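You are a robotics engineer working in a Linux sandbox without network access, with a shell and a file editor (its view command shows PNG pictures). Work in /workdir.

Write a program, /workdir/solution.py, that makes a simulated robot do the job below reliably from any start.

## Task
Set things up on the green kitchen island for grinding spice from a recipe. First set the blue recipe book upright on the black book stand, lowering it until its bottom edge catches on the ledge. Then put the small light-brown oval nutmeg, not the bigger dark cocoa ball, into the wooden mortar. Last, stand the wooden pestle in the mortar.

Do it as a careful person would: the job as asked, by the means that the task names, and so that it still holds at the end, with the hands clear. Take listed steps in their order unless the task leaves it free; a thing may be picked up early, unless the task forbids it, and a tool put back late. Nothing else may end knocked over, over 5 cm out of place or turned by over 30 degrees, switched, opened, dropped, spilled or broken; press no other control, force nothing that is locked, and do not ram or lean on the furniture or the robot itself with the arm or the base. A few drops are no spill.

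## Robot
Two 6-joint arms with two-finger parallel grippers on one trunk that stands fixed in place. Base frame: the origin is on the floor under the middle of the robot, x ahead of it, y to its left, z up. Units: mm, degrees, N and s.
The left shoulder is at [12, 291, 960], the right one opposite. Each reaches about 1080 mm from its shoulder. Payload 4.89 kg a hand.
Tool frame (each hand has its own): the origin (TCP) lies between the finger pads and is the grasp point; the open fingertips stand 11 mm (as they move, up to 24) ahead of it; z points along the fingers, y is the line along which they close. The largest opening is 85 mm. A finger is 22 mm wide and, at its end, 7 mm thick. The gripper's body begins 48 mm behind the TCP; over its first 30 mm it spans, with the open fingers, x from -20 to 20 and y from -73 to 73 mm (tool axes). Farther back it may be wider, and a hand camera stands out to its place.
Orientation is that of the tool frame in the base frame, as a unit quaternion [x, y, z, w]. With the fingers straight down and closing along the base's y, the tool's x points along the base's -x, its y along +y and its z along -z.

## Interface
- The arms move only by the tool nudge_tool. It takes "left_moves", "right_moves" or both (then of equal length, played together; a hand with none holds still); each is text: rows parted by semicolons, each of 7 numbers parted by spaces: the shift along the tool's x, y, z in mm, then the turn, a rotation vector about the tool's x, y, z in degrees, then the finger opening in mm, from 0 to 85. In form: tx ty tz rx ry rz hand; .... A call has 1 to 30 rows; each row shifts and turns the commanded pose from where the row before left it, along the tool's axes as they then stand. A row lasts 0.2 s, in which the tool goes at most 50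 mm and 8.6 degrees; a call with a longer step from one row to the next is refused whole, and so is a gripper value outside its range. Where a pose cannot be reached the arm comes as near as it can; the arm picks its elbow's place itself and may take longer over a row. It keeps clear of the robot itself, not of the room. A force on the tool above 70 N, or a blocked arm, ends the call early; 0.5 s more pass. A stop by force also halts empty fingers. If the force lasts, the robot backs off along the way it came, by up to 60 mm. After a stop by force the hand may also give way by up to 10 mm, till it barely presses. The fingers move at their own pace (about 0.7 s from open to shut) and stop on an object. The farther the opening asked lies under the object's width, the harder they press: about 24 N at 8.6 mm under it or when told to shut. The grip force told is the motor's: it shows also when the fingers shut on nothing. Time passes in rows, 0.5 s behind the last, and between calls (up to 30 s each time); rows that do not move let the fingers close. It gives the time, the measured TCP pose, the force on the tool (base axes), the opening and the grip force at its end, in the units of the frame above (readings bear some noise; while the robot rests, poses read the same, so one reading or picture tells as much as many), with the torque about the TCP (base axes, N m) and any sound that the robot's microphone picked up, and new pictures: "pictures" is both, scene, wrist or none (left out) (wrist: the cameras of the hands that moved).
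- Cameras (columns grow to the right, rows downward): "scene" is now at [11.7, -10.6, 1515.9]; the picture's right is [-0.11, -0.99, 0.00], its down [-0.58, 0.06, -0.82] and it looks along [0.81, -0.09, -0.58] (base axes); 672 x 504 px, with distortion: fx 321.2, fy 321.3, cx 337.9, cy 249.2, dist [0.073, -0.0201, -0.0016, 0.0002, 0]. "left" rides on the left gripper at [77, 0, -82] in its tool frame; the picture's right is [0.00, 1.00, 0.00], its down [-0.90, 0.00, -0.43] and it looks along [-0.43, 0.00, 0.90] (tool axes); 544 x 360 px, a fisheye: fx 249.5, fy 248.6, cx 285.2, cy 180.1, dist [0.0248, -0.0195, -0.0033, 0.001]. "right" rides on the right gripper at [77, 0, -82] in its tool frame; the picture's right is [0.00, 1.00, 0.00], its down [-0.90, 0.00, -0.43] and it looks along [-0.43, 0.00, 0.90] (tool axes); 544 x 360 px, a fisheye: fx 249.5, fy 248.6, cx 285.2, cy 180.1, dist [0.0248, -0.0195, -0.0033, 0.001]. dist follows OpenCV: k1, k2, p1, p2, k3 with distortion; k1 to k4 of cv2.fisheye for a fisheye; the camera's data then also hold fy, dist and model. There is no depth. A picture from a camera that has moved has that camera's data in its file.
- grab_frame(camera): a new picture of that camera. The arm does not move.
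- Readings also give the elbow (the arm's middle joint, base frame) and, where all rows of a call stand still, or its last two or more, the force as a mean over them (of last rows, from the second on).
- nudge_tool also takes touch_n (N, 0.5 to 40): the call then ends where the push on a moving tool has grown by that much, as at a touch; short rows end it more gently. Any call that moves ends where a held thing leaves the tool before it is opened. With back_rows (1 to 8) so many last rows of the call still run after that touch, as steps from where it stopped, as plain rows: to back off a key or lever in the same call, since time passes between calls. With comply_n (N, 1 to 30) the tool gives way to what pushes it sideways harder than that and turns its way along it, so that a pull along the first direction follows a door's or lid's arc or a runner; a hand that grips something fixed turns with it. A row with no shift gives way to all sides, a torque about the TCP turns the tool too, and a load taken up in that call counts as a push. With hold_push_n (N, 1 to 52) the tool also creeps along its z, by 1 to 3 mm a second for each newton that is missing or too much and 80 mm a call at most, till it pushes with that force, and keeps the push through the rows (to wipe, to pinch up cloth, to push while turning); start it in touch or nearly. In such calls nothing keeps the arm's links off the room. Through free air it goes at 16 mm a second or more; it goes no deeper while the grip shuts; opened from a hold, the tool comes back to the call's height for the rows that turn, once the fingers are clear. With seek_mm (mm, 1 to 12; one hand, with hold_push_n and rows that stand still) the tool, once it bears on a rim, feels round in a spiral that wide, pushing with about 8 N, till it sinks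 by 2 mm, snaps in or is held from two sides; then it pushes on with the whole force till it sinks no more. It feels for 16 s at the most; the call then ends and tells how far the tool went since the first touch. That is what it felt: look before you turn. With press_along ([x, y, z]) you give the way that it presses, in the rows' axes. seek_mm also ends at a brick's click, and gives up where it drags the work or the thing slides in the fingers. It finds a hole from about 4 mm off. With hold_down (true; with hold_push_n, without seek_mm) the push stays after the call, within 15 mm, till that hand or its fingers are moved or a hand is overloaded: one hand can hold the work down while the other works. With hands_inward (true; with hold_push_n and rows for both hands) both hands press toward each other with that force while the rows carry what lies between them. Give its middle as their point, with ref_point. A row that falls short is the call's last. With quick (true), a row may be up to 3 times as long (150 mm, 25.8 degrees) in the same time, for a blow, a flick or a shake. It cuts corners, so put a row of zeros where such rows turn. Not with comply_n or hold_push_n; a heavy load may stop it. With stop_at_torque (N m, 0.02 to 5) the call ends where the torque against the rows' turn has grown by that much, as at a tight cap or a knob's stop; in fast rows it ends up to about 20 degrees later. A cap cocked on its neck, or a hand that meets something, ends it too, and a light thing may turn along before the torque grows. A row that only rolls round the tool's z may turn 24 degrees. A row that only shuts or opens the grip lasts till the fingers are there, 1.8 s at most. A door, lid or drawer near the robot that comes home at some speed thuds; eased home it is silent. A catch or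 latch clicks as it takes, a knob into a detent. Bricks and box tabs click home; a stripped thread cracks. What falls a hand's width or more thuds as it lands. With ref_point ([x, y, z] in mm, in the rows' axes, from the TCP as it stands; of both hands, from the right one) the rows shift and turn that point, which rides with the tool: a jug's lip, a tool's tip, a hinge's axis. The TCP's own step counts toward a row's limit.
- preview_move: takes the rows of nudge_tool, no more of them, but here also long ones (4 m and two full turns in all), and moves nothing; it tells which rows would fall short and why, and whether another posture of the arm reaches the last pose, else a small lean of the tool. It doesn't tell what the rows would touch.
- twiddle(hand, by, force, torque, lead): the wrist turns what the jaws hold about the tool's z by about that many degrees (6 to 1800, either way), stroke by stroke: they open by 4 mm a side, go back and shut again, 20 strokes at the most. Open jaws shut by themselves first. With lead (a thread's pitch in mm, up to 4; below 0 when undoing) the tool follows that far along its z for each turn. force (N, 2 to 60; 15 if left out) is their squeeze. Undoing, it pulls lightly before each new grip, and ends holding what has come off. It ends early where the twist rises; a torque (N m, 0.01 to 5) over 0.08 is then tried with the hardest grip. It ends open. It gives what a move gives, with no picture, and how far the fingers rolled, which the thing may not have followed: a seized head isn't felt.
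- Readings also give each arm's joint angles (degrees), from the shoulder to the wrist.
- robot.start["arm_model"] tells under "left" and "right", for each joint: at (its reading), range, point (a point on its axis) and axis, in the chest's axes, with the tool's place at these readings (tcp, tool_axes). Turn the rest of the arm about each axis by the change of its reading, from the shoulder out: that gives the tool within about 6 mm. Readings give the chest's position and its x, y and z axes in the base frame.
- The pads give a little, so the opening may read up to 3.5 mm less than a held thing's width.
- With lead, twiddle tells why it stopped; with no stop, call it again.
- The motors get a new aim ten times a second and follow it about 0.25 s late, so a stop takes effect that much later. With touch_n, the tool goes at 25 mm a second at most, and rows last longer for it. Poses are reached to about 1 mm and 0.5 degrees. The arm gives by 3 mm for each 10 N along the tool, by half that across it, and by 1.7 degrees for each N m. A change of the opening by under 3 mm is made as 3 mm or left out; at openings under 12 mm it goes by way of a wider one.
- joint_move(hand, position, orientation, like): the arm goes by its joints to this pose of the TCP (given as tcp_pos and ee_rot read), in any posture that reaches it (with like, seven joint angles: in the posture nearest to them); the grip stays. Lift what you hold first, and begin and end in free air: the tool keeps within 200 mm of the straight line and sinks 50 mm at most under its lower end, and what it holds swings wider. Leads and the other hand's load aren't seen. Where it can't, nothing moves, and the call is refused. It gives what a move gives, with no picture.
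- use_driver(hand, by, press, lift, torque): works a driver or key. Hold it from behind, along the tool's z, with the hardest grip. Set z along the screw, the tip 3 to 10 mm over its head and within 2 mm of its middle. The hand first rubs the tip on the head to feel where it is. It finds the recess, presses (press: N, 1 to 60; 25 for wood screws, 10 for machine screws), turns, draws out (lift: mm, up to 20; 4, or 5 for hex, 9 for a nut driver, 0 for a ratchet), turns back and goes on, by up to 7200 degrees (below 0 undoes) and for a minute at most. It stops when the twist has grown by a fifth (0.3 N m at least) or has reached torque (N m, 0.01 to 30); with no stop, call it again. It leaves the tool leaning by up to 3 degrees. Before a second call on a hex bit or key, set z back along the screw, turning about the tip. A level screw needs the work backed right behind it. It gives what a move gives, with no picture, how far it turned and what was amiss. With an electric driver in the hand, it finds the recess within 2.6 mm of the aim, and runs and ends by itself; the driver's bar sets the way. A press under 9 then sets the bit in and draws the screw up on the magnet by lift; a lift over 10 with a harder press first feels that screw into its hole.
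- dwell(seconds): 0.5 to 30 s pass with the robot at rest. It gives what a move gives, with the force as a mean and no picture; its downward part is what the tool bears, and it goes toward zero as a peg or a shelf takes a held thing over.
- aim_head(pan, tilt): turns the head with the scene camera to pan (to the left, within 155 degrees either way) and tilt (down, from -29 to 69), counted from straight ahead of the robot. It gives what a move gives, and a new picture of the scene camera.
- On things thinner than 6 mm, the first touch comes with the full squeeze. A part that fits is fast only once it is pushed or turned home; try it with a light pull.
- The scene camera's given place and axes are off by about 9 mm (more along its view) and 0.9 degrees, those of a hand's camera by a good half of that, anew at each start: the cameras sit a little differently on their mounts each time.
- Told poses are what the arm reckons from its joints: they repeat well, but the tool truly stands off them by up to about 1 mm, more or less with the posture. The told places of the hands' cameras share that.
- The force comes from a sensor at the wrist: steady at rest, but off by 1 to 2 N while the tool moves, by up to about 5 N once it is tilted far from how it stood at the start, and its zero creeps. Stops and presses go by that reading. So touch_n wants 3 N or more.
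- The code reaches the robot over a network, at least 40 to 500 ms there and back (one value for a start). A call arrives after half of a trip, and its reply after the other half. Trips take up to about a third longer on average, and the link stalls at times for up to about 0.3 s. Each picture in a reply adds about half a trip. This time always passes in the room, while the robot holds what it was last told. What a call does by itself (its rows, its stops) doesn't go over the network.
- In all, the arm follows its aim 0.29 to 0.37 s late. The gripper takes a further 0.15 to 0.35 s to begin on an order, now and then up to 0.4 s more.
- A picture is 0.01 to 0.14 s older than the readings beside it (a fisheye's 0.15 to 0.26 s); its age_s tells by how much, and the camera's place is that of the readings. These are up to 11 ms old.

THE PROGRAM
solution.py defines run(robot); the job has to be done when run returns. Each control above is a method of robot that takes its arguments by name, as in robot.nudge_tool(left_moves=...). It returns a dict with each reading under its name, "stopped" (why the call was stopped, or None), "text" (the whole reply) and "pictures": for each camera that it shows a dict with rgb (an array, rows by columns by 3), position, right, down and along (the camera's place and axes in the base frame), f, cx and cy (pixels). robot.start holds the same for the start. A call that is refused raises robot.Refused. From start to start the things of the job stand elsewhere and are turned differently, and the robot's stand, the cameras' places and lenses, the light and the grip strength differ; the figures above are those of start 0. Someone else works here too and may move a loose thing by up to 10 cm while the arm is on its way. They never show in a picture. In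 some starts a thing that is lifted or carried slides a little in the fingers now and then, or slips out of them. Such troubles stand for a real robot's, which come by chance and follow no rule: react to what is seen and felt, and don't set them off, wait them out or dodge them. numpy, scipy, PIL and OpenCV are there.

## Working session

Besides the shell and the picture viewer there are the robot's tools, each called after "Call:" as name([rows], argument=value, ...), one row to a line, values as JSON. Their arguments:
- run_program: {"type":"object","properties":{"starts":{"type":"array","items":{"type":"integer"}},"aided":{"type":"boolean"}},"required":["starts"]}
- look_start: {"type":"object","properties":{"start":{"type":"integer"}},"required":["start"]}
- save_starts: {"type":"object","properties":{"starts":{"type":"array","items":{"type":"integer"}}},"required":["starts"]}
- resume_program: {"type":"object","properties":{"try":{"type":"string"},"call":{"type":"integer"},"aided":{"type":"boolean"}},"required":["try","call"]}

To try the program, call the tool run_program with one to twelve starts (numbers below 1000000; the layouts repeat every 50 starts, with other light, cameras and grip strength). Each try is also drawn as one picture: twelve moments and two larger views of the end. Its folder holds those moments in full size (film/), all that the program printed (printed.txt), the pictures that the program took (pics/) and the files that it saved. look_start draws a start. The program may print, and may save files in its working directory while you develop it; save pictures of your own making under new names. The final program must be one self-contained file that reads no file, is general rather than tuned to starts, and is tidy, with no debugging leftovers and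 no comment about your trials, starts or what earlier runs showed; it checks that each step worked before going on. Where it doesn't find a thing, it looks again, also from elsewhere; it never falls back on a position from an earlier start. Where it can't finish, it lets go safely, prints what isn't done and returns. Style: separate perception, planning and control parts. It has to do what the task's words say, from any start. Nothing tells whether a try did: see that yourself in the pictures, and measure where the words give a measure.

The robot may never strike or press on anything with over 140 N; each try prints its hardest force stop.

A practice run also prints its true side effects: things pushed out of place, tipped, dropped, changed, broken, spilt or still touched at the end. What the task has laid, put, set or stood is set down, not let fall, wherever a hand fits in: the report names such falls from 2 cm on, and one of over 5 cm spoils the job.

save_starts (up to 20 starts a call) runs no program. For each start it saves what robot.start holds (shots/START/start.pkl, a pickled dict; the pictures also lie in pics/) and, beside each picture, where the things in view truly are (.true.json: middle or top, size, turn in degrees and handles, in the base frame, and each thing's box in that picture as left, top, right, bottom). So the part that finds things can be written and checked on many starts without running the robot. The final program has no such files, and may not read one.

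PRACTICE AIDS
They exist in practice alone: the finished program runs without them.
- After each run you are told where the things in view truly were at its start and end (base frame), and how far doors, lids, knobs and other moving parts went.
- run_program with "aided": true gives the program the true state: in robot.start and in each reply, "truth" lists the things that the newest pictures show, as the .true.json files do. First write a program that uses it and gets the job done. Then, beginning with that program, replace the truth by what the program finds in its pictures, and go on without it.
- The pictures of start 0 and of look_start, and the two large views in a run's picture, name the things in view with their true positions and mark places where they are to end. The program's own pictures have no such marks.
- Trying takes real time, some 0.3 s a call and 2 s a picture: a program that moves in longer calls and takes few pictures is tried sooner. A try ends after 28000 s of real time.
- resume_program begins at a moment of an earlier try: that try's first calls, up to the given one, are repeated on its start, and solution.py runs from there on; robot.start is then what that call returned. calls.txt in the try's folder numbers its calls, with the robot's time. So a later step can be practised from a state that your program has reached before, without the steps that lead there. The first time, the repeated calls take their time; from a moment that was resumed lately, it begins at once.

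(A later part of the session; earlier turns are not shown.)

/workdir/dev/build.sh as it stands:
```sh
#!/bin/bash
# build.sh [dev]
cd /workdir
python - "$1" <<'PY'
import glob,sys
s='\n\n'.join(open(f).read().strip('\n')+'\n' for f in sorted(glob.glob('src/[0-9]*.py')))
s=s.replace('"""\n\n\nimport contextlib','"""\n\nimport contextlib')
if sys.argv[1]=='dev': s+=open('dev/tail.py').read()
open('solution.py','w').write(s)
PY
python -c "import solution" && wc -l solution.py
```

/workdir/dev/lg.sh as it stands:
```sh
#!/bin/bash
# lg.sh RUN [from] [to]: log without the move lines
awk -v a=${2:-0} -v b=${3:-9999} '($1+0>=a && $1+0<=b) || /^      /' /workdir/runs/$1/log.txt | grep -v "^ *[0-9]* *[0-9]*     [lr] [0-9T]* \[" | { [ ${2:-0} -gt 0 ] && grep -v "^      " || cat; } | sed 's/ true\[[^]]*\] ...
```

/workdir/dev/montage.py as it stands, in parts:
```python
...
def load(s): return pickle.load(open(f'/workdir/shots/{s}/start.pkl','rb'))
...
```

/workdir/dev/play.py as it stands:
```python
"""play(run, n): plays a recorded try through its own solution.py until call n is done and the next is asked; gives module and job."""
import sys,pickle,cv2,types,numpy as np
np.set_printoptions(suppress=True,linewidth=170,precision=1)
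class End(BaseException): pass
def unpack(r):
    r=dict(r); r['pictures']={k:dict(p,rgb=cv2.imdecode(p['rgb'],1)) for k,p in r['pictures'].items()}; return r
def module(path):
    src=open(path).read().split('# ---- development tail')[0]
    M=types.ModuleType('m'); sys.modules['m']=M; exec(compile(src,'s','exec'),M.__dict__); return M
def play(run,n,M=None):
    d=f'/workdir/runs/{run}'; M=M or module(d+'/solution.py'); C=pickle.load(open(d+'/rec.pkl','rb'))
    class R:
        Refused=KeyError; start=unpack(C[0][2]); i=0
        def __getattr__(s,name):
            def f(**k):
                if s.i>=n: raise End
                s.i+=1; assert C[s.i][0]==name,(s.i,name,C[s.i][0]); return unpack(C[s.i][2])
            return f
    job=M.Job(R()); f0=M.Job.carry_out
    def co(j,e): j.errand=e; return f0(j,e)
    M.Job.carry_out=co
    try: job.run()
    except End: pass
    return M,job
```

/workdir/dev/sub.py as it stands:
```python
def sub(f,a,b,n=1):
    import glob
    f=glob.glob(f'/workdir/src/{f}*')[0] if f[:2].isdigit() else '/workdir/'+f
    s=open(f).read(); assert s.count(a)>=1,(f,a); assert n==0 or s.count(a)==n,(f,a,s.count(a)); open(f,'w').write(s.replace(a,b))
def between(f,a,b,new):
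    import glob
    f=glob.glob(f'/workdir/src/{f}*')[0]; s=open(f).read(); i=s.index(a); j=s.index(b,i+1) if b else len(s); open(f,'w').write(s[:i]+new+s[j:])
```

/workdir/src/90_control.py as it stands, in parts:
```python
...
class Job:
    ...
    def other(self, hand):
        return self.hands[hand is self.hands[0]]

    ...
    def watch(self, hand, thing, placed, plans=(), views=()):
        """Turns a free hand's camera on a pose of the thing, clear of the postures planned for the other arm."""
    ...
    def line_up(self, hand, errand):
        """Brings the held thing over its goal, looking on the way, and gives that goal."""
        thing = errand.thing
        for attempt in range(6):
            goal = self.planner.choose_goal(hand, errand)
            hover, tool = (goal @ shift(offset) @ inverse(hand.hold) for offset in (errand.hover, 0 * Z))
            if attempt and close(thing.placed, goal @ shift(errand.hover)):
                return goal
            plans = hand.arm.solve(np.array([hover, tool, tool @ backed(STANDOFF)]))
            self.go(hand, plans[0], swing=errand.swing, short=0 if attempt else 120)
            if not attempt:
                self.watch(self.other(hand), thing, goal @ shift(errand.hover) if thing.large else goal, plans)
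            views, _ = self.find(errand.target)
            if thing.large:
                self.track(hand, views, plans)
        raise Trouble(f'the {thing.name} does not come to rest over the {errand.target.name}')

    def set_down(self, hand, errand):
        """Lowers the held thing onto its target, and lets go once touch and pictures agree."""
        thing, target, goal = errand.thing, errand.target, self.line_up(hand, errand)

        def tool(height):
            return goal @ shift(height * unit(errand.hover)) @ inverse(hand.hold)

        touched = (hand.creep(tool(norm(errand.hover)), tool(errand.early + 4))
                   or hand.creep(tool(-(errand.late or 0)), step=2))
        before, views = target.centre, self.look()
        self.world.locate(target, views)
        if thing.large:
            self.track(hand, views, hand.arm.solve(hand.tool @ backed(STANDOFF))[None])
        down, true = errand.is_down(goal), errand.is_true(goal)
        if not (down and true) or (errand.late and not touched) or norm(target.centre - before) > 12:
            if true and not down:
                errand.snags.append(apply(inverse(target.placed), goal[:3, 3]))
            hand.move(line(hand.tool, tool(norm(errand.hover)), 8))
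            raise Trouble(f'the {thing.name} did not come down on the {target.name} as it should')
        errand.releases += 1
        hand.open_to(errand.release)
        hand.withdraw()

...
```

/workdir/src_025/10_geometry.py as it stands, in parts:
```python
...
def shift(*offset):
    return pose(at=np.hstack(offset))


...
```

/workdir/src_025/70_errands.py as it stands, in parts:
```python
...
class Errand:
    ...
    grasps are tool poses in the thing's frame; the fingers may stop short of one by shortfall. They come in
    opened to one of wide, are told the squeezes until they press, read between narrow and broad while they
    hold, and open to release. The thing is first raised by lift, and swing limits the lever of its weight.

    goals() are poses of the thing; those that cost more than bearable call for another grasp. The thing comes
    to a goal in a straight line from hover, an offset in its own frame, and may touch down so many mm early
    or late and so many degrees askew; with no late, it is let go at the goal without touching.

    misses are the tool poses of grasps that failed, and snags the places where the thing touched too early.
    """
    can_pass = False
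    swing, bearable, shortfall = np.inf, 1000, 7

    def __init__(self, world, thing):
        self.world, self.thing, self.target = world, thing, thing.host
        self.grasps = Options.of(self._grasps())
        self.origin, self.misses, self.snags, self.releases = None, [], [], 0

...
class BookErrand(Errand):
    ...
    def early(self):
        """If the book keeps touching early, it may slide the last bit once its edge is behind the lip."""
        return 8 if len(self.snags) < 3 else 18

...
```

```bash
cd /workdir; dev/lg.sh 027_start210 0 80; echo; dev/lg.sh 027_start207 26 50
```

```text
 0 0 SURVEY 
 26 51 chart 0.86/498 0.77/705 0.83/330 0.75/759 0.85/414 0.90/263
 mortar err[-1 0 0] yaw41.0 tilt0
 stand err[0 0 0] yaw5.0 tilt0
 pot 
 book err[ 0 -1 0] yaw-90.0 tilt12
 pestle err[ 0 1 -1] yaw-180.0 tilt9
 nutmeg err[0 0 0] yaw73.0 tilt0
 26 51 PICK_UP book
 26 51 grasp right cost27 gap26 so90 at[ 0 0 84] z[ 0.26 0. -0.97] phi15 s1
 31 98 locate book v2 True [0.81/228] err[ 1 0 -1] yaw-90.0 tilt12 up29
 34 116 SET_DOWN book
 34 116 goal at[ 0 -16 121] up15
 40 166 locate stand v2 True [0.66/155] err[ 0 -1 0] yaw5.0 tilt0 up0
 40 166 follow True [0.54/131 0.54/128 0.54/128] [-0.4 0. 0.6 -0.3 -0.9 -0. ] err[1 1 4] yaw8.0 tilt4
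 40 166 goal at[ 0 -16 121] up15
 43 172 locate stand v2 True [0.60/124 s0.59/123] err[ 0 -1 0] yaw5.0 tilt0 up0
 43 172 follow True [0.60/111 0.60/111 0.60/111] [ 0.5 0.2 0.6 -0.1 0.1 0.3] err[1 1 2] yaw5.0 tilt3
 43 172 goal at[ 0 -16 121] up15
 47 182 locate stand v2 True [0.67/120] err[ 0 -2 0] yaw5.0 tilt0 up0
 47 182 follow True [0.63/110 0.57/106] [ 0.7 0.1 0.5 -0.1 0.1 0. ] err[-1 1 1] yaw5.0 tilt3
 51 189 locate book v2 True [0.37/138 s0.66/186 0.59/193 0.48/26] err[-4 -2 4] yaw5.0 tilt6 up26
 51 189 PICK_UP book
 51 189 PRINT Trying again: no hand can take the book where it lies.
 59 220 locate stand v4 False [0.30/254 s0.37/270] err[ 0 -3 0] yaw5.0 tilt0 up0
 59 220 locate book v4 True [0.68/552] err[-2 -1 2] yaw5.0 tilt6 up25
 59 220 locate nutmeg v4 True [0.79/81] err[0 0 0] yaw73.0 tilt0 up90 pep45/6.0
 59 220 PICK_UP nutmeg
 59 220 grasp left cost15 gap46 so90 at[16 0 0] z[-1. 0. 0.] phi-90 s-1
 64 246 locate nutmeg v2 True [0.44/83 s0.43/83] err[0 0 0] yaw73.0 tilt0 up90 pep45/4.8
 69 264 SET_DOWN nutmeg
 69 264 goal at[ 0 -21 51] up102
 73 274 locate mortar v2 True [0.45/131 s0.47/131] err[-1 0 0] yaw41.0 tilt0 up0 pep45/3.8
 73 274 goal at[ 0 -21 51] up102
 76 281 locate mortar v2 True [0.51/142 s0.53/142] err[-1 0 0] yaw41.0 tilt0 up0 pep17/13.9
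 76 281 goal at[-10 -18 51] up102
 79 288 locate mortar v2 True [0.53/142 s0.53/142] err[0 0 0] yaw41.0 tilt0 up0 pep22/24.5
 79 288 goal at[-10 -18 51] up102

 26 52 chart 0.72/502 0.63/674 0.85/359 0.70/878 0.84/354 0.86/254
 26 52 PICK_UP book
 26 52 grasp left cost61 gap26 so90 at[-62 0 94] z[ 0.87 0. -0.5 ] phi60 s1
 31 93 locate book v2 True [0.67/180] err[-1 0 -1] yaw-90.0 tilt12 up30
 34 108 SET_DOWN book
 34 108 goal at[ 0 -22 122] up12
 34 108 PRINT Trying again: there is no free way for the arm.
 40 146 locate mortar v2 False [0.18/85 s0.18/102] err[0 1 0] yaw-73.0 tilt0 up0 pep-5/6.6
 40 146 locate stand v2 True [0.68/293] err[0 0 0] yaw-37.0 tilt0 up0
 40 146 locate nutmeg v2 True [0.70/47] err[-2 2 0] yaw44.0 tilt0 up90 pep-5/5.3
 40 146 SET_DOWN book
 40 146 goal at[ 0 -22 122] up12
 44 164 locate stand v2 True [0.73/137] err[0 0 0] yaw-37.0 tilt0 up0
 44 164 follow True [0.77/159 0.77/159] [ 0.8 0.1 0.2 -0.6 0.2 -0.1] err[-1 1 -2] yaw-55.0 tilt10
 44 164 goal at[ 0 -22 122] up12
 47 168 locate stand v2 True [0.59/133 s0.59/133] err[-1 0 0] yaw-37.0 tilt0 up0
 47 168 follow True [0.68/164 0.69/164] [ 0.4 0. -0.2 0.1 0.1 -0.2] err[-2 1 -3] yaw-38.0 tilt6
 47 168 goal at[ 0 -16 121] up15
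```

```bash
pkill -f t63.py; dmesg 2>/dev/null | grep -i "oom\|killed" | tail -5; cat /workdir/runs/027_start200/printed.txt; ls /workdir/runs/027_start200/pics | tail -2; cd /workdir; python - <<'PY'
import pickle
c=pickle.load(open('runs/027_start210/rec.pkl','rb')); last=None
for i,(n,kw,r) in enumerate(c):
    for t in r.get('truth') or []:
        if t['name']=='lid' and (t['centre'],t['yaw'])!=last: last=(t['centre'],t['yaw']); print(i,last)
PY
sed -n 1,400p runs/027_start210/log.txt | awk '$1+0>=84 && $1+0<=110' | cut -c1-170
```

```text
032_left.json
032_left.png
14 ([710.0, 520.0, 1052.0], -100.0)
16 ([790.0, 615.0, 1052.0], -100.0)
17 ([710.0, 520.0, 1052.0], -100.0)
17 ([790.0, 615.0, 1052.0], -100.0)
18 ([710.0, 520.0, 1052.0], -100.0)
18 ([790.0, 615.0, 1052.0], -100.0)
19 ([710.0, 520.0, 1052.0], -100.0)
19 ([790.0, 615.0, 1052.0], -100.0)
20 ([710.0, 520.0, 1052.0], -100.0)
20 ([790.0, 615.0, 1052.0], -100.0)
21 ([710.0, 520.0, 1052.0], -100.0)
21 ([790.0, 615.0, 1052.0], -100.0)
22 ([710.0, 520.0, 1052.0], -100.0)
74 ([790.0, 615.0, 1052.0], -100.0)
75 ([710.0, 520.0, 1052.0], -100.0)
75 ([790.0, 615.0, 1052.0], -100.0)
76 ([710.0, 520.0, 1052.0], -100.0)
76 ([790.0, 615.0, 1052.0], -100.0)
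77 ([710.0, 520.0, 1052.0], -100.0)
77 ([790.0, 615.0, 1052.0], -100.0)
78 ([710.0, 520.0, 1052.0], -100.0)
78 ([790.0, 615.0, 1052.0], -100.0)
79 ([710.0, 520.0, 1052.0], -100.0)
79 ([790.0, 615.0, 1052.0], -100.0)
80 ([710.0, 520.0, 1052.0], -100.0)
85 ([790.0, 615.0, 1052.0], -100.0)
86 ([710.0, 520.0, 1052.0], -100.0)
86 ([790.0, 615.0, 1052.0], -100.0)
87 ([710.0, 520.0, 1052.0], -100.0)
87 ([790.0, 615.0, 1052.0], -100.0)
88 ([710.0, 520.0, 1052.0], -100.0)
88 ([790.0, 615.0, 1052.0], -100.0)
89 ([710.0, 520.0, 1052.0], -100.0)
89 ([790.0, 615.0, 1052.0], -100.0)
90 ([710.0, 520.0, 1052.0], -100.0)
90 ([790.0, 615.0, 1052.0], -100.0)
91 ([710.0, 520.0, 1052.0], -100.0)
91 ([790.0, 615.0, 1052.0], -100.0)
92 ([710.0, 520.0, 1052.0], -100.0)
92 ([790.0, 615.0, 1052.0], -100.0)
93 ([710.0, 520.0, 1052.0], -100.0)
93 ([790.0, 615.0, 1052.0], -100.0)
94 ([710.0, 520.0, 1052.0], -100.0)
94 ([790.0, 615.0, 1052.0], -100.0)
95 ([710.0, 520.0, 1052.0], -100.0)
95 ([790.0, 615.0, 1052.0], -100.0)
96 ([710.0, 520.0, 1052.0], -100.0)
96 ([790.0, 615.0, 1052.0], -100.0)
97 ([710.0, 520.0, 1052.0], -100.0)
97 ([790.0, 615.0, 1052.0], -100.0)
98 ([710.0, 520.0, 1052.0], -100.0)
98 ([790.0, 615.0, 1052.0], -100.0)
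99 ([710.0, 520.0, 1052.0], -100.0)
99 ([790.0, 615.0, 1052.0], -100.0)
100 ([710.0, 520.0, 1052.0], -100.0)
100 ([790.0, 615.0, 1052.0], -100.0)
101 ([710.0, 520.0, 1052.0], -100.0)
101 ([790.0, 615.0, 1052.0], -100.0)
102 ([710.0, 520.0, 1052.0], -100.0)
102 ([790.0, 615.0, 1052.0], -100.0)
103 ([710.0, 520.0, 1052.0], -100.0)
103 ([790.0, 615.0, 1052.0], -100.0)
104 ([712.0, 521.0, 1052.0], -99.0)
104 ([790.0, 615.0, 1052.0], -100.0)
105 ([713.0, 522.0, 1052.0], -98.0)
105 ([790.0, 615.0, 1052.0], -100.0)
106 ([713.0, 522.0, 1052.0], -98.0)
106 ([790.0, 615.0, 1052.0], -100.0)
107 ([713.0, 522.0, 1052.0], -98.0)
107 ([790.0, 615.0, 1052.0], -100.0)
108 ([713.0, 522.0, 1052.0], -98.0)
108 ([790.0, 615.0, 1052.0], -100.0)
109 ([713.0, 522.0, 1052.0], -98.0)
109 ([790.0, 615.0, 1052.0], -100.0)
110 ([713.0, 522.0, 1052.0], -98.0)
110 ([790.0, 615.0, 1052.0], -100.0)
111 ([713.0, 522.0, 1052.0], -98.0)
111 ([790.0, 615.0, 1052.0], -100.0)
112 ([713.0, 522.0, 1052.0], -98.0)
112 ([790.0, 615.0, 1052.0], -100.0)
113 ([713.0, 522.0, 1052.0], -98.0)
113 ([790.0, 615.0, 1052.0], -100.0)
114 ([713.0, 522.0, 1052.0], -98.0)
114 ([790.0, 615.0, 1052.0], -100.0)
115 ([713.0, 522.0, 1052.0], -98.0)
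115 ([790.0, 615.0, 1052.0], -100.0)
116 ([713.0, 522.0, 1052.0], -98.0)
116 ([790.0, 615.0, 1052.0], -100.0)
117 ([713.0, 522.0, 1052.0], -98.0)
117 ([790.0, 615.0, 1052.0], -100.0)
118 ([713.0, 522.0, 1052.0], -98.0)
118 ([790.0, 615.0, 1052.0], -100.0)
119 ([713.0, 522.0, 1052.0], -98.0)
119 ([790.0, 615.0, 1052.0], -100.0)
120 ([713.0, 522.0, 1052.0], -98.0)
120 ([790.0, 615.0, 1052.0], -100.0)
121 ([713.0, 522.0, 1052.0], -98.0)
121 ([790.0, 615.0, 1052.0], -100.0)
122 ([713.0, 522.0, 1052.0], -98.0)
122 ([790.0, 615.0, 1052.0], -100.0)
123 ([713.0, 522.0, 1052.0], -98.0)
123 ([790.0, 615.0, 1052.0], -100.0)
124 ([713.0, 522.0, 1052.0], -98.0)
124 ([790.0, 615.0, 1052.0], -100.0)
125 ([713.0, 522.0, 1052.0], -98.0)
 84   304     l 1 [ 667  186 1006] g33.0/32.6 0.0N F[-0.2, 0.1, 0.7] 
 85   309     l 18T [ 676  202 1095] g33.0/32.6 0.1N F[-0.3, -0.2, -0.1] 
 87   309   locate nutmeg v2 True [0.48/39 s0.14/36 0.49/33] err[1 1 0] true[666 182 990] yaw55.0 tilt41 up102 pep21/30.5
 87   309 PICK_UP pestle
 87   309   grasp left cost14 gap50 so90 at[ 9 -2 24] z[-0.85  0.15 -0.5 ] phi-60 s1
 88   314     l 1 [ 676  202 1095] g50.0/50.0 0.0N F[-0.2, 0.1, -0.4] 
 89   319     l 20 [ 690  399 1046] g50.0/50.0 0.0N F[-1.3, -0.9, 0.0] 
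 90   325     r 21 [ 768  117 1206] g25.0/25.5 0.0N F[-0.9, 1.6, 1.2] 
 92   325   locate pestle v2 True [0.75/145] err[ 1  1 -1] true[759 413 961] yaw-180.0 tilt9 up91 pep21/24.4
 93   332     l 24T [736 412 970] g50.0/50.0 0.0N F[-1.5, -0.7, 0.1] 
 94   334     l 1 [736 412 970] g0.00/27.5 22.5N F[-1.6, 0.0, 0.0] 
 95   337     l 21 [ 721  412 1029] g0.00/0.0 13.5N F[-1.4, -1.0, -0.2] stopped in row 11 (left hand): the held thing left the tool; the commanded pose is now the measure
 96   340 PRINT Trying again: the pestle slipped out of the fingers.
 98   340   locate pestle v2 True [0.70/122] err[1 1 0] true[736 458 961] yaw-179.0 tilt145 up91 pep21/19.5
 98   340 PICK_UP pestle
 98   340   grasp left cost40 gap50 so90 at[ 8  0 63] z[-0.71  0.   -0.71] phi-45 s1
 99   344     l 1 [ 721  412 1029] g50.0/49.6 0.1N F[-1.2, -1.0, 0.0] 
100   347     l 11 [ 610  455 1030] g50.0/49.6 0.0N F[-2.3, -1.7, 0.0] 
101   350     r 6 [ 746  161 1207] g25.0/25.5 0.1N F[0.3, 0.3, 1.5] 
103   350   locate pestle v2 True [0.68/144] err[1 0 0] true[736 458 961] yaw-179.0 tilt145 up91 pep21/15.6
104   357     l 24T [674 456 968] g50.0/49.6 0.0N F[-2.8, -1.8, 0.3] 
105   359     l 1 [674 456 969] g0.00/26.9 22.9N F[-1.6, -1.1, 0.8] 
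106   364     l 21 [ 647  456 1082] g0.00/26.9 22.3N F[-2.4, -1.5, -2.9] 
106   364 SET_DOWN pestle
106   364   goal at[ 11  19 135] up0
107   371     l 30 [ 647  414 1119] g0.00/26.9 22.6N F[-2.7, -1.4, -2.4] 
108   378     l 28 [ 642  334 1196] g0.00/26.9 23.0N F[-3.0, -1.9, -2.0] 
109   386     r 30 [ 514   47 1299] g25.0/25.5 0.0N F[-0.4, 1.5, 1.6] 
110   387     r 1 [ 514   46 1299] g25.0/25.5 0.1N F[-0.7, 1.4, 1.4] 
```

Call:
run_program(starts=[200,201,204,206,211,212,214,215,217,218,220,221], aided=true)

```text
start 200: the program ran to its end; ended at 307 s after 111 calls; force stops 0; side effects: none; picture: runs/028_start200/film.png
truly, at the start (base frame, mm): recipe book middle [638.0, -390.0, 1048.0], turned -90.0 degrees; book stand middle [843.0, -108.0, 1041.0], turned -102.0 degrees; nutmeg middle [558.0, -122.0, 950.0], turned 120.0 degrees; wooden mortar middle [735.0, 166.0, 993.0], turned 107.0 degrees; pestle middle [809.0, 363.0, 961.0], turned -180.0 degrees
truly, at the end (base frame, mm): recipe book middle [847.0, -51.0, 1059.0], turned -101.0 degrees; book stand middle [848.0, -32.0, 1041.0], turned -101.0 degrees; wooden mortar middle [735.0, 166.0, 993.0], turned 107.0 degrees; pestle middle [731.0, 187.0, 1075.0], turned 57.0 degrees; soup pot middle [580.0, -390.0, 1020.0], turned 90.0 degrees
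truly, parts that move: left island drawer slides from 0 (shut) to 343 (open) mm: 0 at the start, 0 to 0 on the way, 0 at the end
t307 calls112 real668 cpu63 mem389

start 201: the program ran to its end; ended at 267 s after 103 calls; force stops 0; side effects: none; picture: runs/028_start201/film.png
truly, at the start (base frame, mm): recipe book middle [638.0, -340.0, 1048.0], turned -90.0 degrees; book stand middle [848.0, 0.0, 1041.0], turned -155.0 degrees; nutmeg middle [613.0, -27.0, 950.0], turned -88.0 degrees; wooden mortar middle [742.0, 206.0, 993.0], turned 90.0 degrees; pestle middle [809.0, 413.0, 961.0], turned -180.0 degrees
truly, at the end (base frame, mm): recipe book middle [848.0, -5.0, 1059.0], turned -156.0 degrees; book stand middle [849.0, -2.0, 1041.0], turned -156.0 degrees; nutmeg middle [737.0, 190.0, 990.0], turned -90.0 degrees; wooden mortar middle [742.0, 206.0, 993.0], turned 90.0 degrees; pestle middle [742.0, 228.0, 1075.0], turned 42.0 degrees; soup pot middle [580.0, -340.0, 1020.0], turned 90.0 degrees
truly, parts that move: left island drawer slides from 0 (shut) to 343 (open) mm: 0 at the start, 0 to 0 on the way, 0 at the end
t267 calls104 real557 cpu43 mem333

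start 204: the program ran to its end; ended at 306 s after 114 calls; force stops 0; side effects: none; picture: runs/028_start204/film.png
truly, at the start (base frame, mm): recipe book middle [688.0, -340.0, 1048.0], turned -90.0 degrees; book stand middle [879.0, -11.0, 1041.0], turned 32.0 degrees; nutmeg middle [705.0, 169.0, 950.0], turned -143.0 degrees; wooden mortar middle [839.0, 262.0, 993.0], turned 66.0 degrees; pestle middle [859.0, 413.0, 961.0], turned -180.0 degrees
truly, at the end (base frame, mm): recipe book middle [876.0, -10.0, 1059.0], turned 32.0 degrees; book stand middle [879.0, -11.0, 1041.0], turned 32.0 degrees; nutmeg middle [825.0, 244.0, 990.0], turned -119.0 degrees; wooden mortar middle [839.0, 262.0, 993.0], turned 66.0 degrees; pestle middle [841.0, 284.0, 1075.0], turned 21.0 degrees; soup pot middle [630.0, -340.0, 1020.0], turned 90.0 degrees
truly, parts that move: left island drawer slides from 0 (shut) to 343 (open) mm: 0 at the start, 0 to 0 on the way, 0 at the end
t306 calls115 real667 cpu57 mem383

start 206: the program ran to its end; ended at 283 s after 102 calls; force stops 0; side effects: none; picture: runs/028_start206/film.png
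truly, at the start (base frame, mm): recipe book middle [638.0, -340.0, 1048.0], turned -90.0 degrees; book stand middle [762.0, -51.0, 1041.0], turned -30.0 degrees; nutmeg middle [444.0, 134.0, 950.0], turned -101.0 degrees; wooden mortar middle [702.0, 277.0, 993.0], turned 98.0 degrees; pestle middle [809.0, 413.0, 961.0], turned -180.0 degrees
truly, at the end (base frame, mm): recipe book middle [761.0, -48.0, 1059.0], turned -30.0 degrees; book stand middle [762.0, -51.0, 1041.0], turned -30.0 degrees; wooden mortar middle [702.0, 277.0, 993.0], turned 98.0 degrees; pestle middle [702.0, 297.0, 1075.0], turned 48.0 degrees; soup pot middle [580.0, -340.0, 1020.0], turned 90.0 degrees
truly, parts that move: left island drawer slides from 0 (shut) to 343 (open) mm: 0 at the start, 0 to 0 on the way, 0 at the end
t283 calls103 real639 cpu53 mem370

start 211: the program ran to its end; ended at 311 s after 106 calls; force stops 0; side effects: none; picture: runs/028_start211/film.png
truly, at the start (base frame, mm): recipe book middle [688.0, -290.0, 1048.0], turned -90.0 degrees; book stand middle [850.0, 50.0, 1041.0], turned 168.0 degrees; nutmeg middle [626.0, 5.0, 950.0], turned 49.0 degrees; wooden mortar middle [831.0, 278.0, 993.0], turned 73.0 degrees; pestle middle [859.0, 463.0, 961.0], turned -180.0 degrees
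truly, at the end (base frame, mm): recipe book middle [844.0, 47.0, 1060.0], turned 168.0 degrees; book stand middle [850.0, 49.0, 1041.0], turned 168.0 degrees; nutmeg middle [822.0, 262.0, 990.0], turned 72.0 degrees; wooden mortar middle [831.0, 278.0, 993.0], turned 73.0 degrees; pestle middle [836.0, 299.0, 1075.0], turned 25.0 degrees; soup pot middle [630.0, -290.0, 1020.0], turned 90.0 degrees
truly, parts that move: left island drawer slides from 0 (shut) to 343 (open) mm: 0 at the start, 0 to 0 on the way, 0 at the end
t311 calls107 real668 cpu49 mem406

start 212: the program ran to its end; ended at 325 s after 115 calls; force stops 0; side effects: none; picture: runs/028_start212/film.png
truly, at the start (base frame, mm): recipe book middle [688.0, -340.0, 1048.0], turned -90.0 degrees; book stand middle [903.0, -6.0, 1041.0], turned -176.0 degrees; nutmeg middle [528.0, 136.0, 950.0], turned -108.0 degrees; wooden mortar middle [841.0, 293.0, 993.0], turned -92.0 degrees; pestle middle [859.0, 413.0, 961.0], turned -180.0 degrees
truly, at the end (base frame, mm): recipe book middle [900.0, -12.0, 1060.0], turned -176.0 degrees; book stand middle [903.0, -7.0, 1041.0], turned -176.0 degrees; nutmeg middle [850.0, 322.0, 990.0], turned -85.0 degrees; wooden mortar middle [841.0, 293.0, 993.0], turned -92.0 degrees; pestle middle [851.0, 272.0, 1075.0], turned -135.0 degrees; soup pot middle [630.0, -340.0, 1020.0], turned 90.0 degrees
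truly, parts that move: left island drawer slides from 0 (shut) to 343 (open) mm: 0 at the start, 0 to 0 on the way, 0 at the end
t324 calls116 real710 cpu51 mem330

start 214: the program ran to its end; ended at 270 s after 101 calls; force stops 0; side effects: none; picture: runs/028_start214/film.png
truly, at the start (base frame, mm): recipe book middle [588.0, -390.0, 1048.0], turned -90.0 degrees; book stand middle [822.0, -109.0, 1041.0], turned -155.0 degrees; nutmeg middle [502.0, 342.0, 950.0], turned 65.0 degrees; wooden mortar middle [704.0, 132.0, 993.0], turned -22.0 degrees; pestle middle [759.0, 363.0, 961.0], turned -180.0 degrees; cocoa ball middle [520.0, 230.0, 956.0], turned 90.0 degrees
truly, at the end (base frame, mm): recipe book middle [822.0, -115.0, 1060.0], turned -155.0 degrees; book stand middle [822.0, -110.0, 1041.0], turned -155.0 degrees; nutmeg middle [673.0, 129.0, 990.0], turned 9.0 degrees; wooden mortar middle [704.0, 132.0, 993.0], turned -22.0 degrees; pestle middle [725.0, 125.0, 1075.0], turned -69.0 degrees; soup pot middle [530.0, -390.0, 1020.0], turned 90.0 degrees; lid middle [710.0, 470.0, 1052.0], turned -100.0 degrees
truly, parts that move: left island drawer slides from 0 (shut) to 343 (open) mm: 0 at the start, 0 to 0 on the way, 0 at the end
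t270 calls102 real599 cpu41 mem360

start 215: the program ran to its end; ended at 325 s after 102 calls; force stops 0; side effects: none; picture: runs/028_start215/film.png
truly, at the start (base frame, mm): recipe book middle [588.0, -290.0, 1048.0], turned -90.0 degrees; book stand middle [828.0, 40.0, 1041.0], turned 171.0 degrees; nutmeg middle [579.0, 99.0, 950.0], turned -131.0 degrees; wooden mortar middle [669.0, 324.0, 993.0], turned -3.0 degrees; pestle middle [759.0, 463.0, 961.0], turned -180.0 degrees; soup pot middle [530.0, -290.0, 1020.0], turned 90.0 degrees
truly, at the end (base frame, mm): recipe book middle [826.0, 35.0, 1060.0], turned 171.0 degrees; book stand middle [828.0, 39.0, 1041.0], turned 171.0 degrees; nutmeg middle [650.0, 330.0, 990.0], turned 6.0 degrees; wooden mortar middle [669.0, 324.0, 993.0], turned -3.0 degrees; pestle middle [691.0, 328.0, 1075.0], turned -48.0 degrees; soup pot middle [530.0, -290.0, 1020.0], turned 90.0 degrees; cocoa ball middle [520.0, 330.0, 956.0], turned 90.0 degrees; lid middle [710.0, 570.0, 1052.0], turned -100.0 degrees
truly, parts that move: left island drawer slides from 0 (shut) to 343 (open) mm: 0 at the start, 0 to 0 on the way, 0 at the end
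t325 calls103 real691 cpu48 mem389

start 217: the program ran to its end; ended at 317 s after 106 calls; force stops 0; side effects: none; picture: runs/028_start217/film.png
truly, at the start (base frame, mm): recipe book middle [638.0, -290.0, 1048.0], turned -90.0 degrees; book stand middle [892.0, -2.0, 1041.0], turned -8.0 degrees; nutmeg middle [609.0, 10.0, 950.0], turned -57.0 degrees; wooden mortar middle [717.0, 198.0, 993.0], turned 67.0 degrees; pestle middle [809.0, 463.0, 961.0], turned -180.0 degrees
truly, at the end (base frame, mm): recipe book middle [891.0, 0.0, 1059.0], turned -8.0 degrees; book stand middle [892.0, -2.0, 1041.0], turned -8.0 degrees; nutmeg middle [703.0, 176.0, 990.0], turned -107.0 degrees; wooden mortar middle [717.0, 198.0, 993.0], turned 67.0 degrees; pestle middle [713.0, 220.0, 1075.0], turned 24.0 degrees; soup pot middle [580.0, -290.0, 1020.0], turned 90.0 degrees; cocoa ball middle [570.0, 330.0, 956.0], turned 90.0 degrees
truly, parts that move: left island drawer slides from 0 (shut) to 343 (open) mm: 0 at the start, 0 to 0 on the way, 0 at the end
t316 calls107 real680 cpu59 mem425

start 218: the program ran to its end; ended at 398 s after 151 calls; force stops 0; side effects: none; picture: runs/028_start218/film.png
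truly, at the start (base frame, mm): recipe book middle [588.0, -340.0, 1048.0], turned -90.0 degrees; book stand middle [762.0, -61.0, 1041.0], turned 73.0 degrees; nutmeg middle [462.0, 269.0, 950.0], turned 180.0 degrees; wooden mortar middle [704.0, 219.0, 993.0], turned 38.0 degrees; pestle middle [759.0, 414.0, 961.0], turned -180.0 degrees
truly, at the end (base frame, mm): recipe book middle [758.0, -52.0, 1060.0], turned 72.0 degrees; book stand middle [760.0, -61.0, 1041.0], turned 72.0 degrees; nutmeg middle [695.0, 199.0, 989.0], turned -121.0 degrees; wooden mortar middle [704.0, 219.0, 993.0], turned 38.0 degrees; pestle middle [721.0, 234.0, 1075.0], turned -9.0 degrees; soup pot middle [530.0, -340.0, 1020.0], turned 90.0 degrees; lid middle [710.0, 520.0, 1052.0], turned -100.0 degrees; cocoa ball middle [520.0, 280.0, 956.0], turned 90.0 degrees
truly, parts that move: left island drawer slides from 0 (shut) to 343 (open) mm: 0 at the start, 0 to 0 on the way, 0 at the end
50 Trying again: the recipe book did not come down on the book stand as it should.
58 Trying again: the recipe book did not come down on the book stand as it should.
69 Trying again: the recipe book did not come down on the book stand as it should.
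95 Trying again: the nutmeg slipped out of the fingers.
t397 calls152 real835 cpu59 mem421

start 220: the program ran to its end; ended at 273 s after 105 calls; force stops 0; side effects: none; picture: runs/028_start220/film.png
truly, at the start (base frame, mm): recipe book middle [638.0, -290.0, 1048.0], turned -90.0 degrees; book stand middle [908.0, 15.0, 1041.0], turned 142.0 degrees; nutmeg middle [619.0, 423.0, 950.0], turned -157.0 degrees; wooden mortar middle [761.0, 232.0, 993.0], turned 70.0 degrees; pestle middle [809.0, 464.0, 961.0], turned -180.0 degrees
truly, at the end (base frame, mm): recipe book middle [904.0, 15.0, 1059.0], turned 142.0 degrees; book stand middle [908.0, 15.0, 1041.0], turned 142.0 degrees; nutmeg middle [750.0, 211.0, 990.0], turned -113.0 degrees; wooden mortar middle [761.0, 232.0, 993.0], turned 70.0 degrees; pestle middle [764.0, 254.0, 1075.0], turned 24.0 degrees; soup pot middle [580.0, -290.0, 1020.0], turned 90.0 degrees; cocoa ball middle [570.0, 330.0, 956.0], turned 90.0 degrees
truly, parts that move: left island drawer slides from 0 (shut) to 343 (open) mm: 0 at the start, 0 to 0 on the way, 0 at the end
t272 calls106 real584 cpu40 mem377

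start 221: the program ran to its end; ended at 299 s after 105 calls; force stops 0; side effects: none; picture: runs/028_start221/film.png
truly, at the start (base frame, mm): recipe book middle [638.0, -340.0, 1048.0], turned -90.0 degrees; book stand middle [772.0, -34.0, 1041.0], turned -112.0 degrees; nutmeg middle [639.0, 312.0, 950.0], turned 127.0 degrees; wooden mortar middle [803.0, 167.0, 993.0], turned 4.0 degrees; pestle middle [809.0, 414.0, 961.0], turned -180.0 degrees
truly, at the end (base frame, mm): recipe book middle [773.0, -39.0, 1060.0], turned -112.0 degrees; book stand middle [772.0, -34.0, 1041.0], turned -112.0 degrees; nutmeg middle [779.0, 160.0, 990.0], turned -176.0 degrees; wooden mortar middle [802.0, 167.0, 993.0], turned 4.0 degrees; pestle middle [824.0, 167.0, 1075.0], turned -45.0 degrees; soup pot middle [580.0, -340.0, 1020.0], turned 90.0 degrees
truly, parts that move: left island drawer slides from 0 (shut) to 343 (open) mm: 0 at the start, 0 to 0 on the way, 0 at the end
t299 calls106 real649 cpu42 mem337
```

```bash
cd /workdir; dev/lg.sh 028_start200 26 62; echo; dev/lg.sh 028_start218 26 105
```

```text
 26 52 chart 0.86/518 0.86/713 0.86/335 0.78/712 0.89/363 0.91/261
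 26 52 PICK_UP book
 26 52 grasp right cost40 gap26 so80 at[ 0 0 94] z[-0.71 0. -0.71] phi-45 s-1
 31 83 locate book v2 True [0.80/225] err[0 0 0] yaw-90.0 tilt12 up29
 34 97 SET_DOWN book
 34 97 goal at[ 0 -22 122] up12
 39 115 locate stand v2 True [0.48/162 s0.48/162] err[0 0 0] yaw-102.0 tilt0 up0
 39 115 follow True [0.67/168 0.77/169] [ 5.6 0.1 3.8 0.4 -2.3 -0.8] err[ 1 -1 2] yaw-98.0 tilt8
 39 115 goal at[ 0 -22 122] up12
 42 120 locate stand v2 False [0.24/84 s0.29/107] err[0 0 0] yaw-102.0 tilt0 up0
 43 130 !! stand moved [843.0, -108.0, 1041.0] -102.0 -> [848.0, -32.0, 1041.0] -101.0
 45 131 locate stand v3 False [0.24/188 s0.37/206] err[ -5 -76 0] yaw-101.0 tilt0 up0
 47 137 locate stand v4 True [0.21/323 s0.45/339] err[-2 -2 0] yaw-101.0 tilt0 up0
 47 137 follow True [0.56/378 0.56/379 0.55/364] [ 0.3 0.4 0.2 -0.3 0.1 0.2] err[0 0 2] yaw-103.0 tilt6
 47 137 goal at[ 15 -7 122] up14
 50 146 locate stand v2 True [0.54/124 s0.54/125] err[-2 -3 0] yaw-101.0 tilt0 up0
 50 146 follow True [0.64/191 0.65/191] [-0.1 0.1 0.4 0.1 -0. 0. ] err[-1 0 2] yaw-110.0 tilt4
 50 146 goal at[ 15 -7 122] up14
 54 152 locate stand v2 True [0.55/129 s0.57/133] err[-2 -4 0] yaw-101.0 tilt0 up0
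 54 152 follow True [0.65/187 0.64/186] [-0.1 0. 0.4 -0. 0. 0. ] err[0 0 2] yaw-110.0 tilt4
 58 160 locate book v2 True [0.27/333 s0.62/314 0.62/314 0.45/26] err[-2 -1 1] yaw-101.0 tilt7 up25
 58 160 PICK_UP nutmeg
 58 160 grasp left cost16 gap46 so90 at[16 0 0] z[-1. 0. 0.] phi-90 s1

 26 60 chart 0.84/493 0.84/688 0.82/332 0.80/764 0.87/411 0.89/201
 26 60 PICK_UP book
 26 60 grasp right cost24 gap26 so90 at[ 0 0 84] z[ 0. 0. -1.] phi0 s1
 31 91 locate book v2 True [0.72/201] err[0 0 0] yaw-90.0 tilt12 up29
 34 106 SET_DOWN book
 34 106 goal at[ 0 -10 120] up18
 40 128 locate stand v2 True [0.83/188] err[0 1 0] yaw73.0 tilt0 up0
 40 128 follow True [0.52/63 0.49/64 0.50/64] [-1. -0.1 0.4 0. -0. -0.1] err[0 0 1] yaw57.0 tilt5
 40 128 goal at[ 0 -10 120] up18
 43 133 locate stand v2 True [0.71/157] err[0 2 0] yaw73.0 tilt0 up0
 43 133 follow True [0.32/52 0.33/53 0.48/117] [ 1.6 4.7 -7.9 -0.4 3.9 -1.3] err[-9 -4 6] yaw73.0 tilt0
 43 133 goal at[ 0 -16 121] up15
 46 138 locate stand v2 True [0.67/139] err[0 2 0] yaw73.0 tilt0 up0
 46 138 follow True [0.48/117 0.47/118 0.49/114] [-0. -0.4 -0.4 -0.1 0. -0.1] err[-9 -5 6] yaw73.0 tilt4
 46 138 goal at[ 0 -16 121] up15
 49 142 locate stand v2 True [0.66/139] err[0 2 0] yaw72.0 tilt0 up0
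 49 142 follow True [0.52/111 0.52/113 0.56/112] [ 0.1 -0.4 0. 0.1 -0. -0.1] err[-7 -5 7] yaw72.0 tilt5
 50 146 PRINT Trying again: the book did not come down on the stand as it should.
 50 146 SET_DOWN book
 50 146 goal at[ 0 -22 122] up12
 54 152 locate stand v2 True [0.75/145] err[0 1 0] yaw72.0 tilt0 up0
 54 152 follow True [0.54/114 0.40/60 0.52/117] [-0.1 -0.2 0.2 0.1 0.1 0. ] err[-7 -6 6] yaw72.0 tilt5
 54 152 goal at[ 0 -22 122] up12
 57 158 locate stand v2 True [0.76/149] err[0 1 0] yaw72.0 tilt0 up0
 57 158 follow True [0.54/113 0.38/55 0.42/55] [-0.1 -0.3 0.3 0.1 -0. -0.1] err[-7 -5 7] yaw72.0 tilt7
 58 163 PRINT Trying again: the book did not come down on the stand as it should.
 58 163 SET_DOWN book
 58 163 goal at[ 0 -10 120] up18
 62 167 locate stand v2 True [0.77/152] err[0 1 0] yaw72.0 tilt0 up0
 62 167 follow True [0.55/116 0.57/118 0.60/117] [-0. -0.3 0.7 0.1 -0. -0.2] err[-6 -5 7] yaw72.0 tilt7
 62 167 goal at[ 0 -10 120] up18
 65 172 locate stand v2 True [0.76/152] err[0 1 0] yaw72.0 tilt0 up0
 65 172 follow True [0.58/115 0.58/118 0.60/116] [ 0.3 -0.1 0.5 0.2 0. -0. ] err[-5 -5 6] yaw71.0 tilt4
 65 172 goal at[ 0 -10 120] up18
 68 177 locate stand v2 True [0.73/138] err[0 1 0] yaw72.0 tilt0 up0
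 68 177 follow True [0.60/111 0.61/111 0.63/111] [-0. -0.1 0.3 0.1 -0.1 0.1] err[-6 -6 6] yaw71.0 tilt4
 69 182 PRINT Trying again: the book did not come down on the stand as it should.
 69 182 SET_DOWN book
 69 182 goal at[ 0 -5 118] up21
 73 186 locate stand v2 True [0.74/140] err[0 1 0] yaw72.0 tilt0 up0
 73 186 follow True [0.61/116 0.43/57 0.24/60] [-0. -0.3 0.3 0.1 -0.1 -0.1] err[-5 -5 5] yaw71.0 tilt4
 73 186 goal at[ 0 -5 118] up21
 77 193 locate stand v2 True [0.74/156] err[0 1 0] yaw72.0 tilt0 up0
 77 193 follow False [0.32/52 0.33/54 0.33/54] [ 0. 0. 0. 0. 0. -0.] err[-5 -5 5] yaw72.0 tilt4
 79 203 follow True [0.49/197 0.65/192] [-0.6 -1.6 6.8 -0. -3.8 1.3] err[1 0 0] yaw72.0 tilt4
 83 210 locate book v2 True [0.70/340] err[0 0 1] yaw72.0 tilt6 up24
 83 210 PICK_UP nutmeg
 83 210 grasp left cost21 gap46 so90 at[16 0 0] z[-1. 0. 0.] phi-90 s-1
 89 229 locate nutmeg v2 True [0.73/79] err[0 2 0] yaw180.0 tilt0 up90 pep7/10.1
 95 246 PRINT Trying again: the nutmeg slipped out of the fingers.
 97 246 locate nutmeg v2 True [0.45/32 s0.46/32 0.00/0] err[ 2 0 -1] yaw-180.0 tilt0 up90 pep7/8.0
 97 246 PICK_UP nutmeg
 97 246 grasp left cost17 gap46 so90 at[16 0 0] z[-1. 0. 0.] phi-90 s-1
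102 256 locate nutmeg v2 True [0.79/78] err[1 0 0] yaw-177.0 tilt0 up90 pep7/6.4
```

```bash
cd /workdir/dev; python - <<'PY'
from sub import *
sub('70',"""    misses are the tool poses of grasps that failed, and snags the places where the thing touched too early.
""","""    misses are the tool poses of grasps that failed, snags the places where the thing touched too early,
    and doubted the views that last guided it wrongly.
""")
sub('70',"self.origin, self.misses, self.snags, self.releases = None, [], [], 0","self.origin, self.misses, self.snags, self.doubted, self.releases = None, [], [], [], 0")
sub('90',"""                self.watch(self.other(hand), thing, goal @ shift(errand.hover) if thing.large else goal, plans)
""","""                watched = goal @ shift(errand.hover) if thing.large else goal
                self.watch(self.other(hand), thing, watched, plans, errand.doubted)
""")
sub('90',"""            if true and not down:
""","""            errand.doubted = views
            if true and not down:
""")
PY
cd ..; dev/build.sh dev
```

```text
1994 solution.py
```

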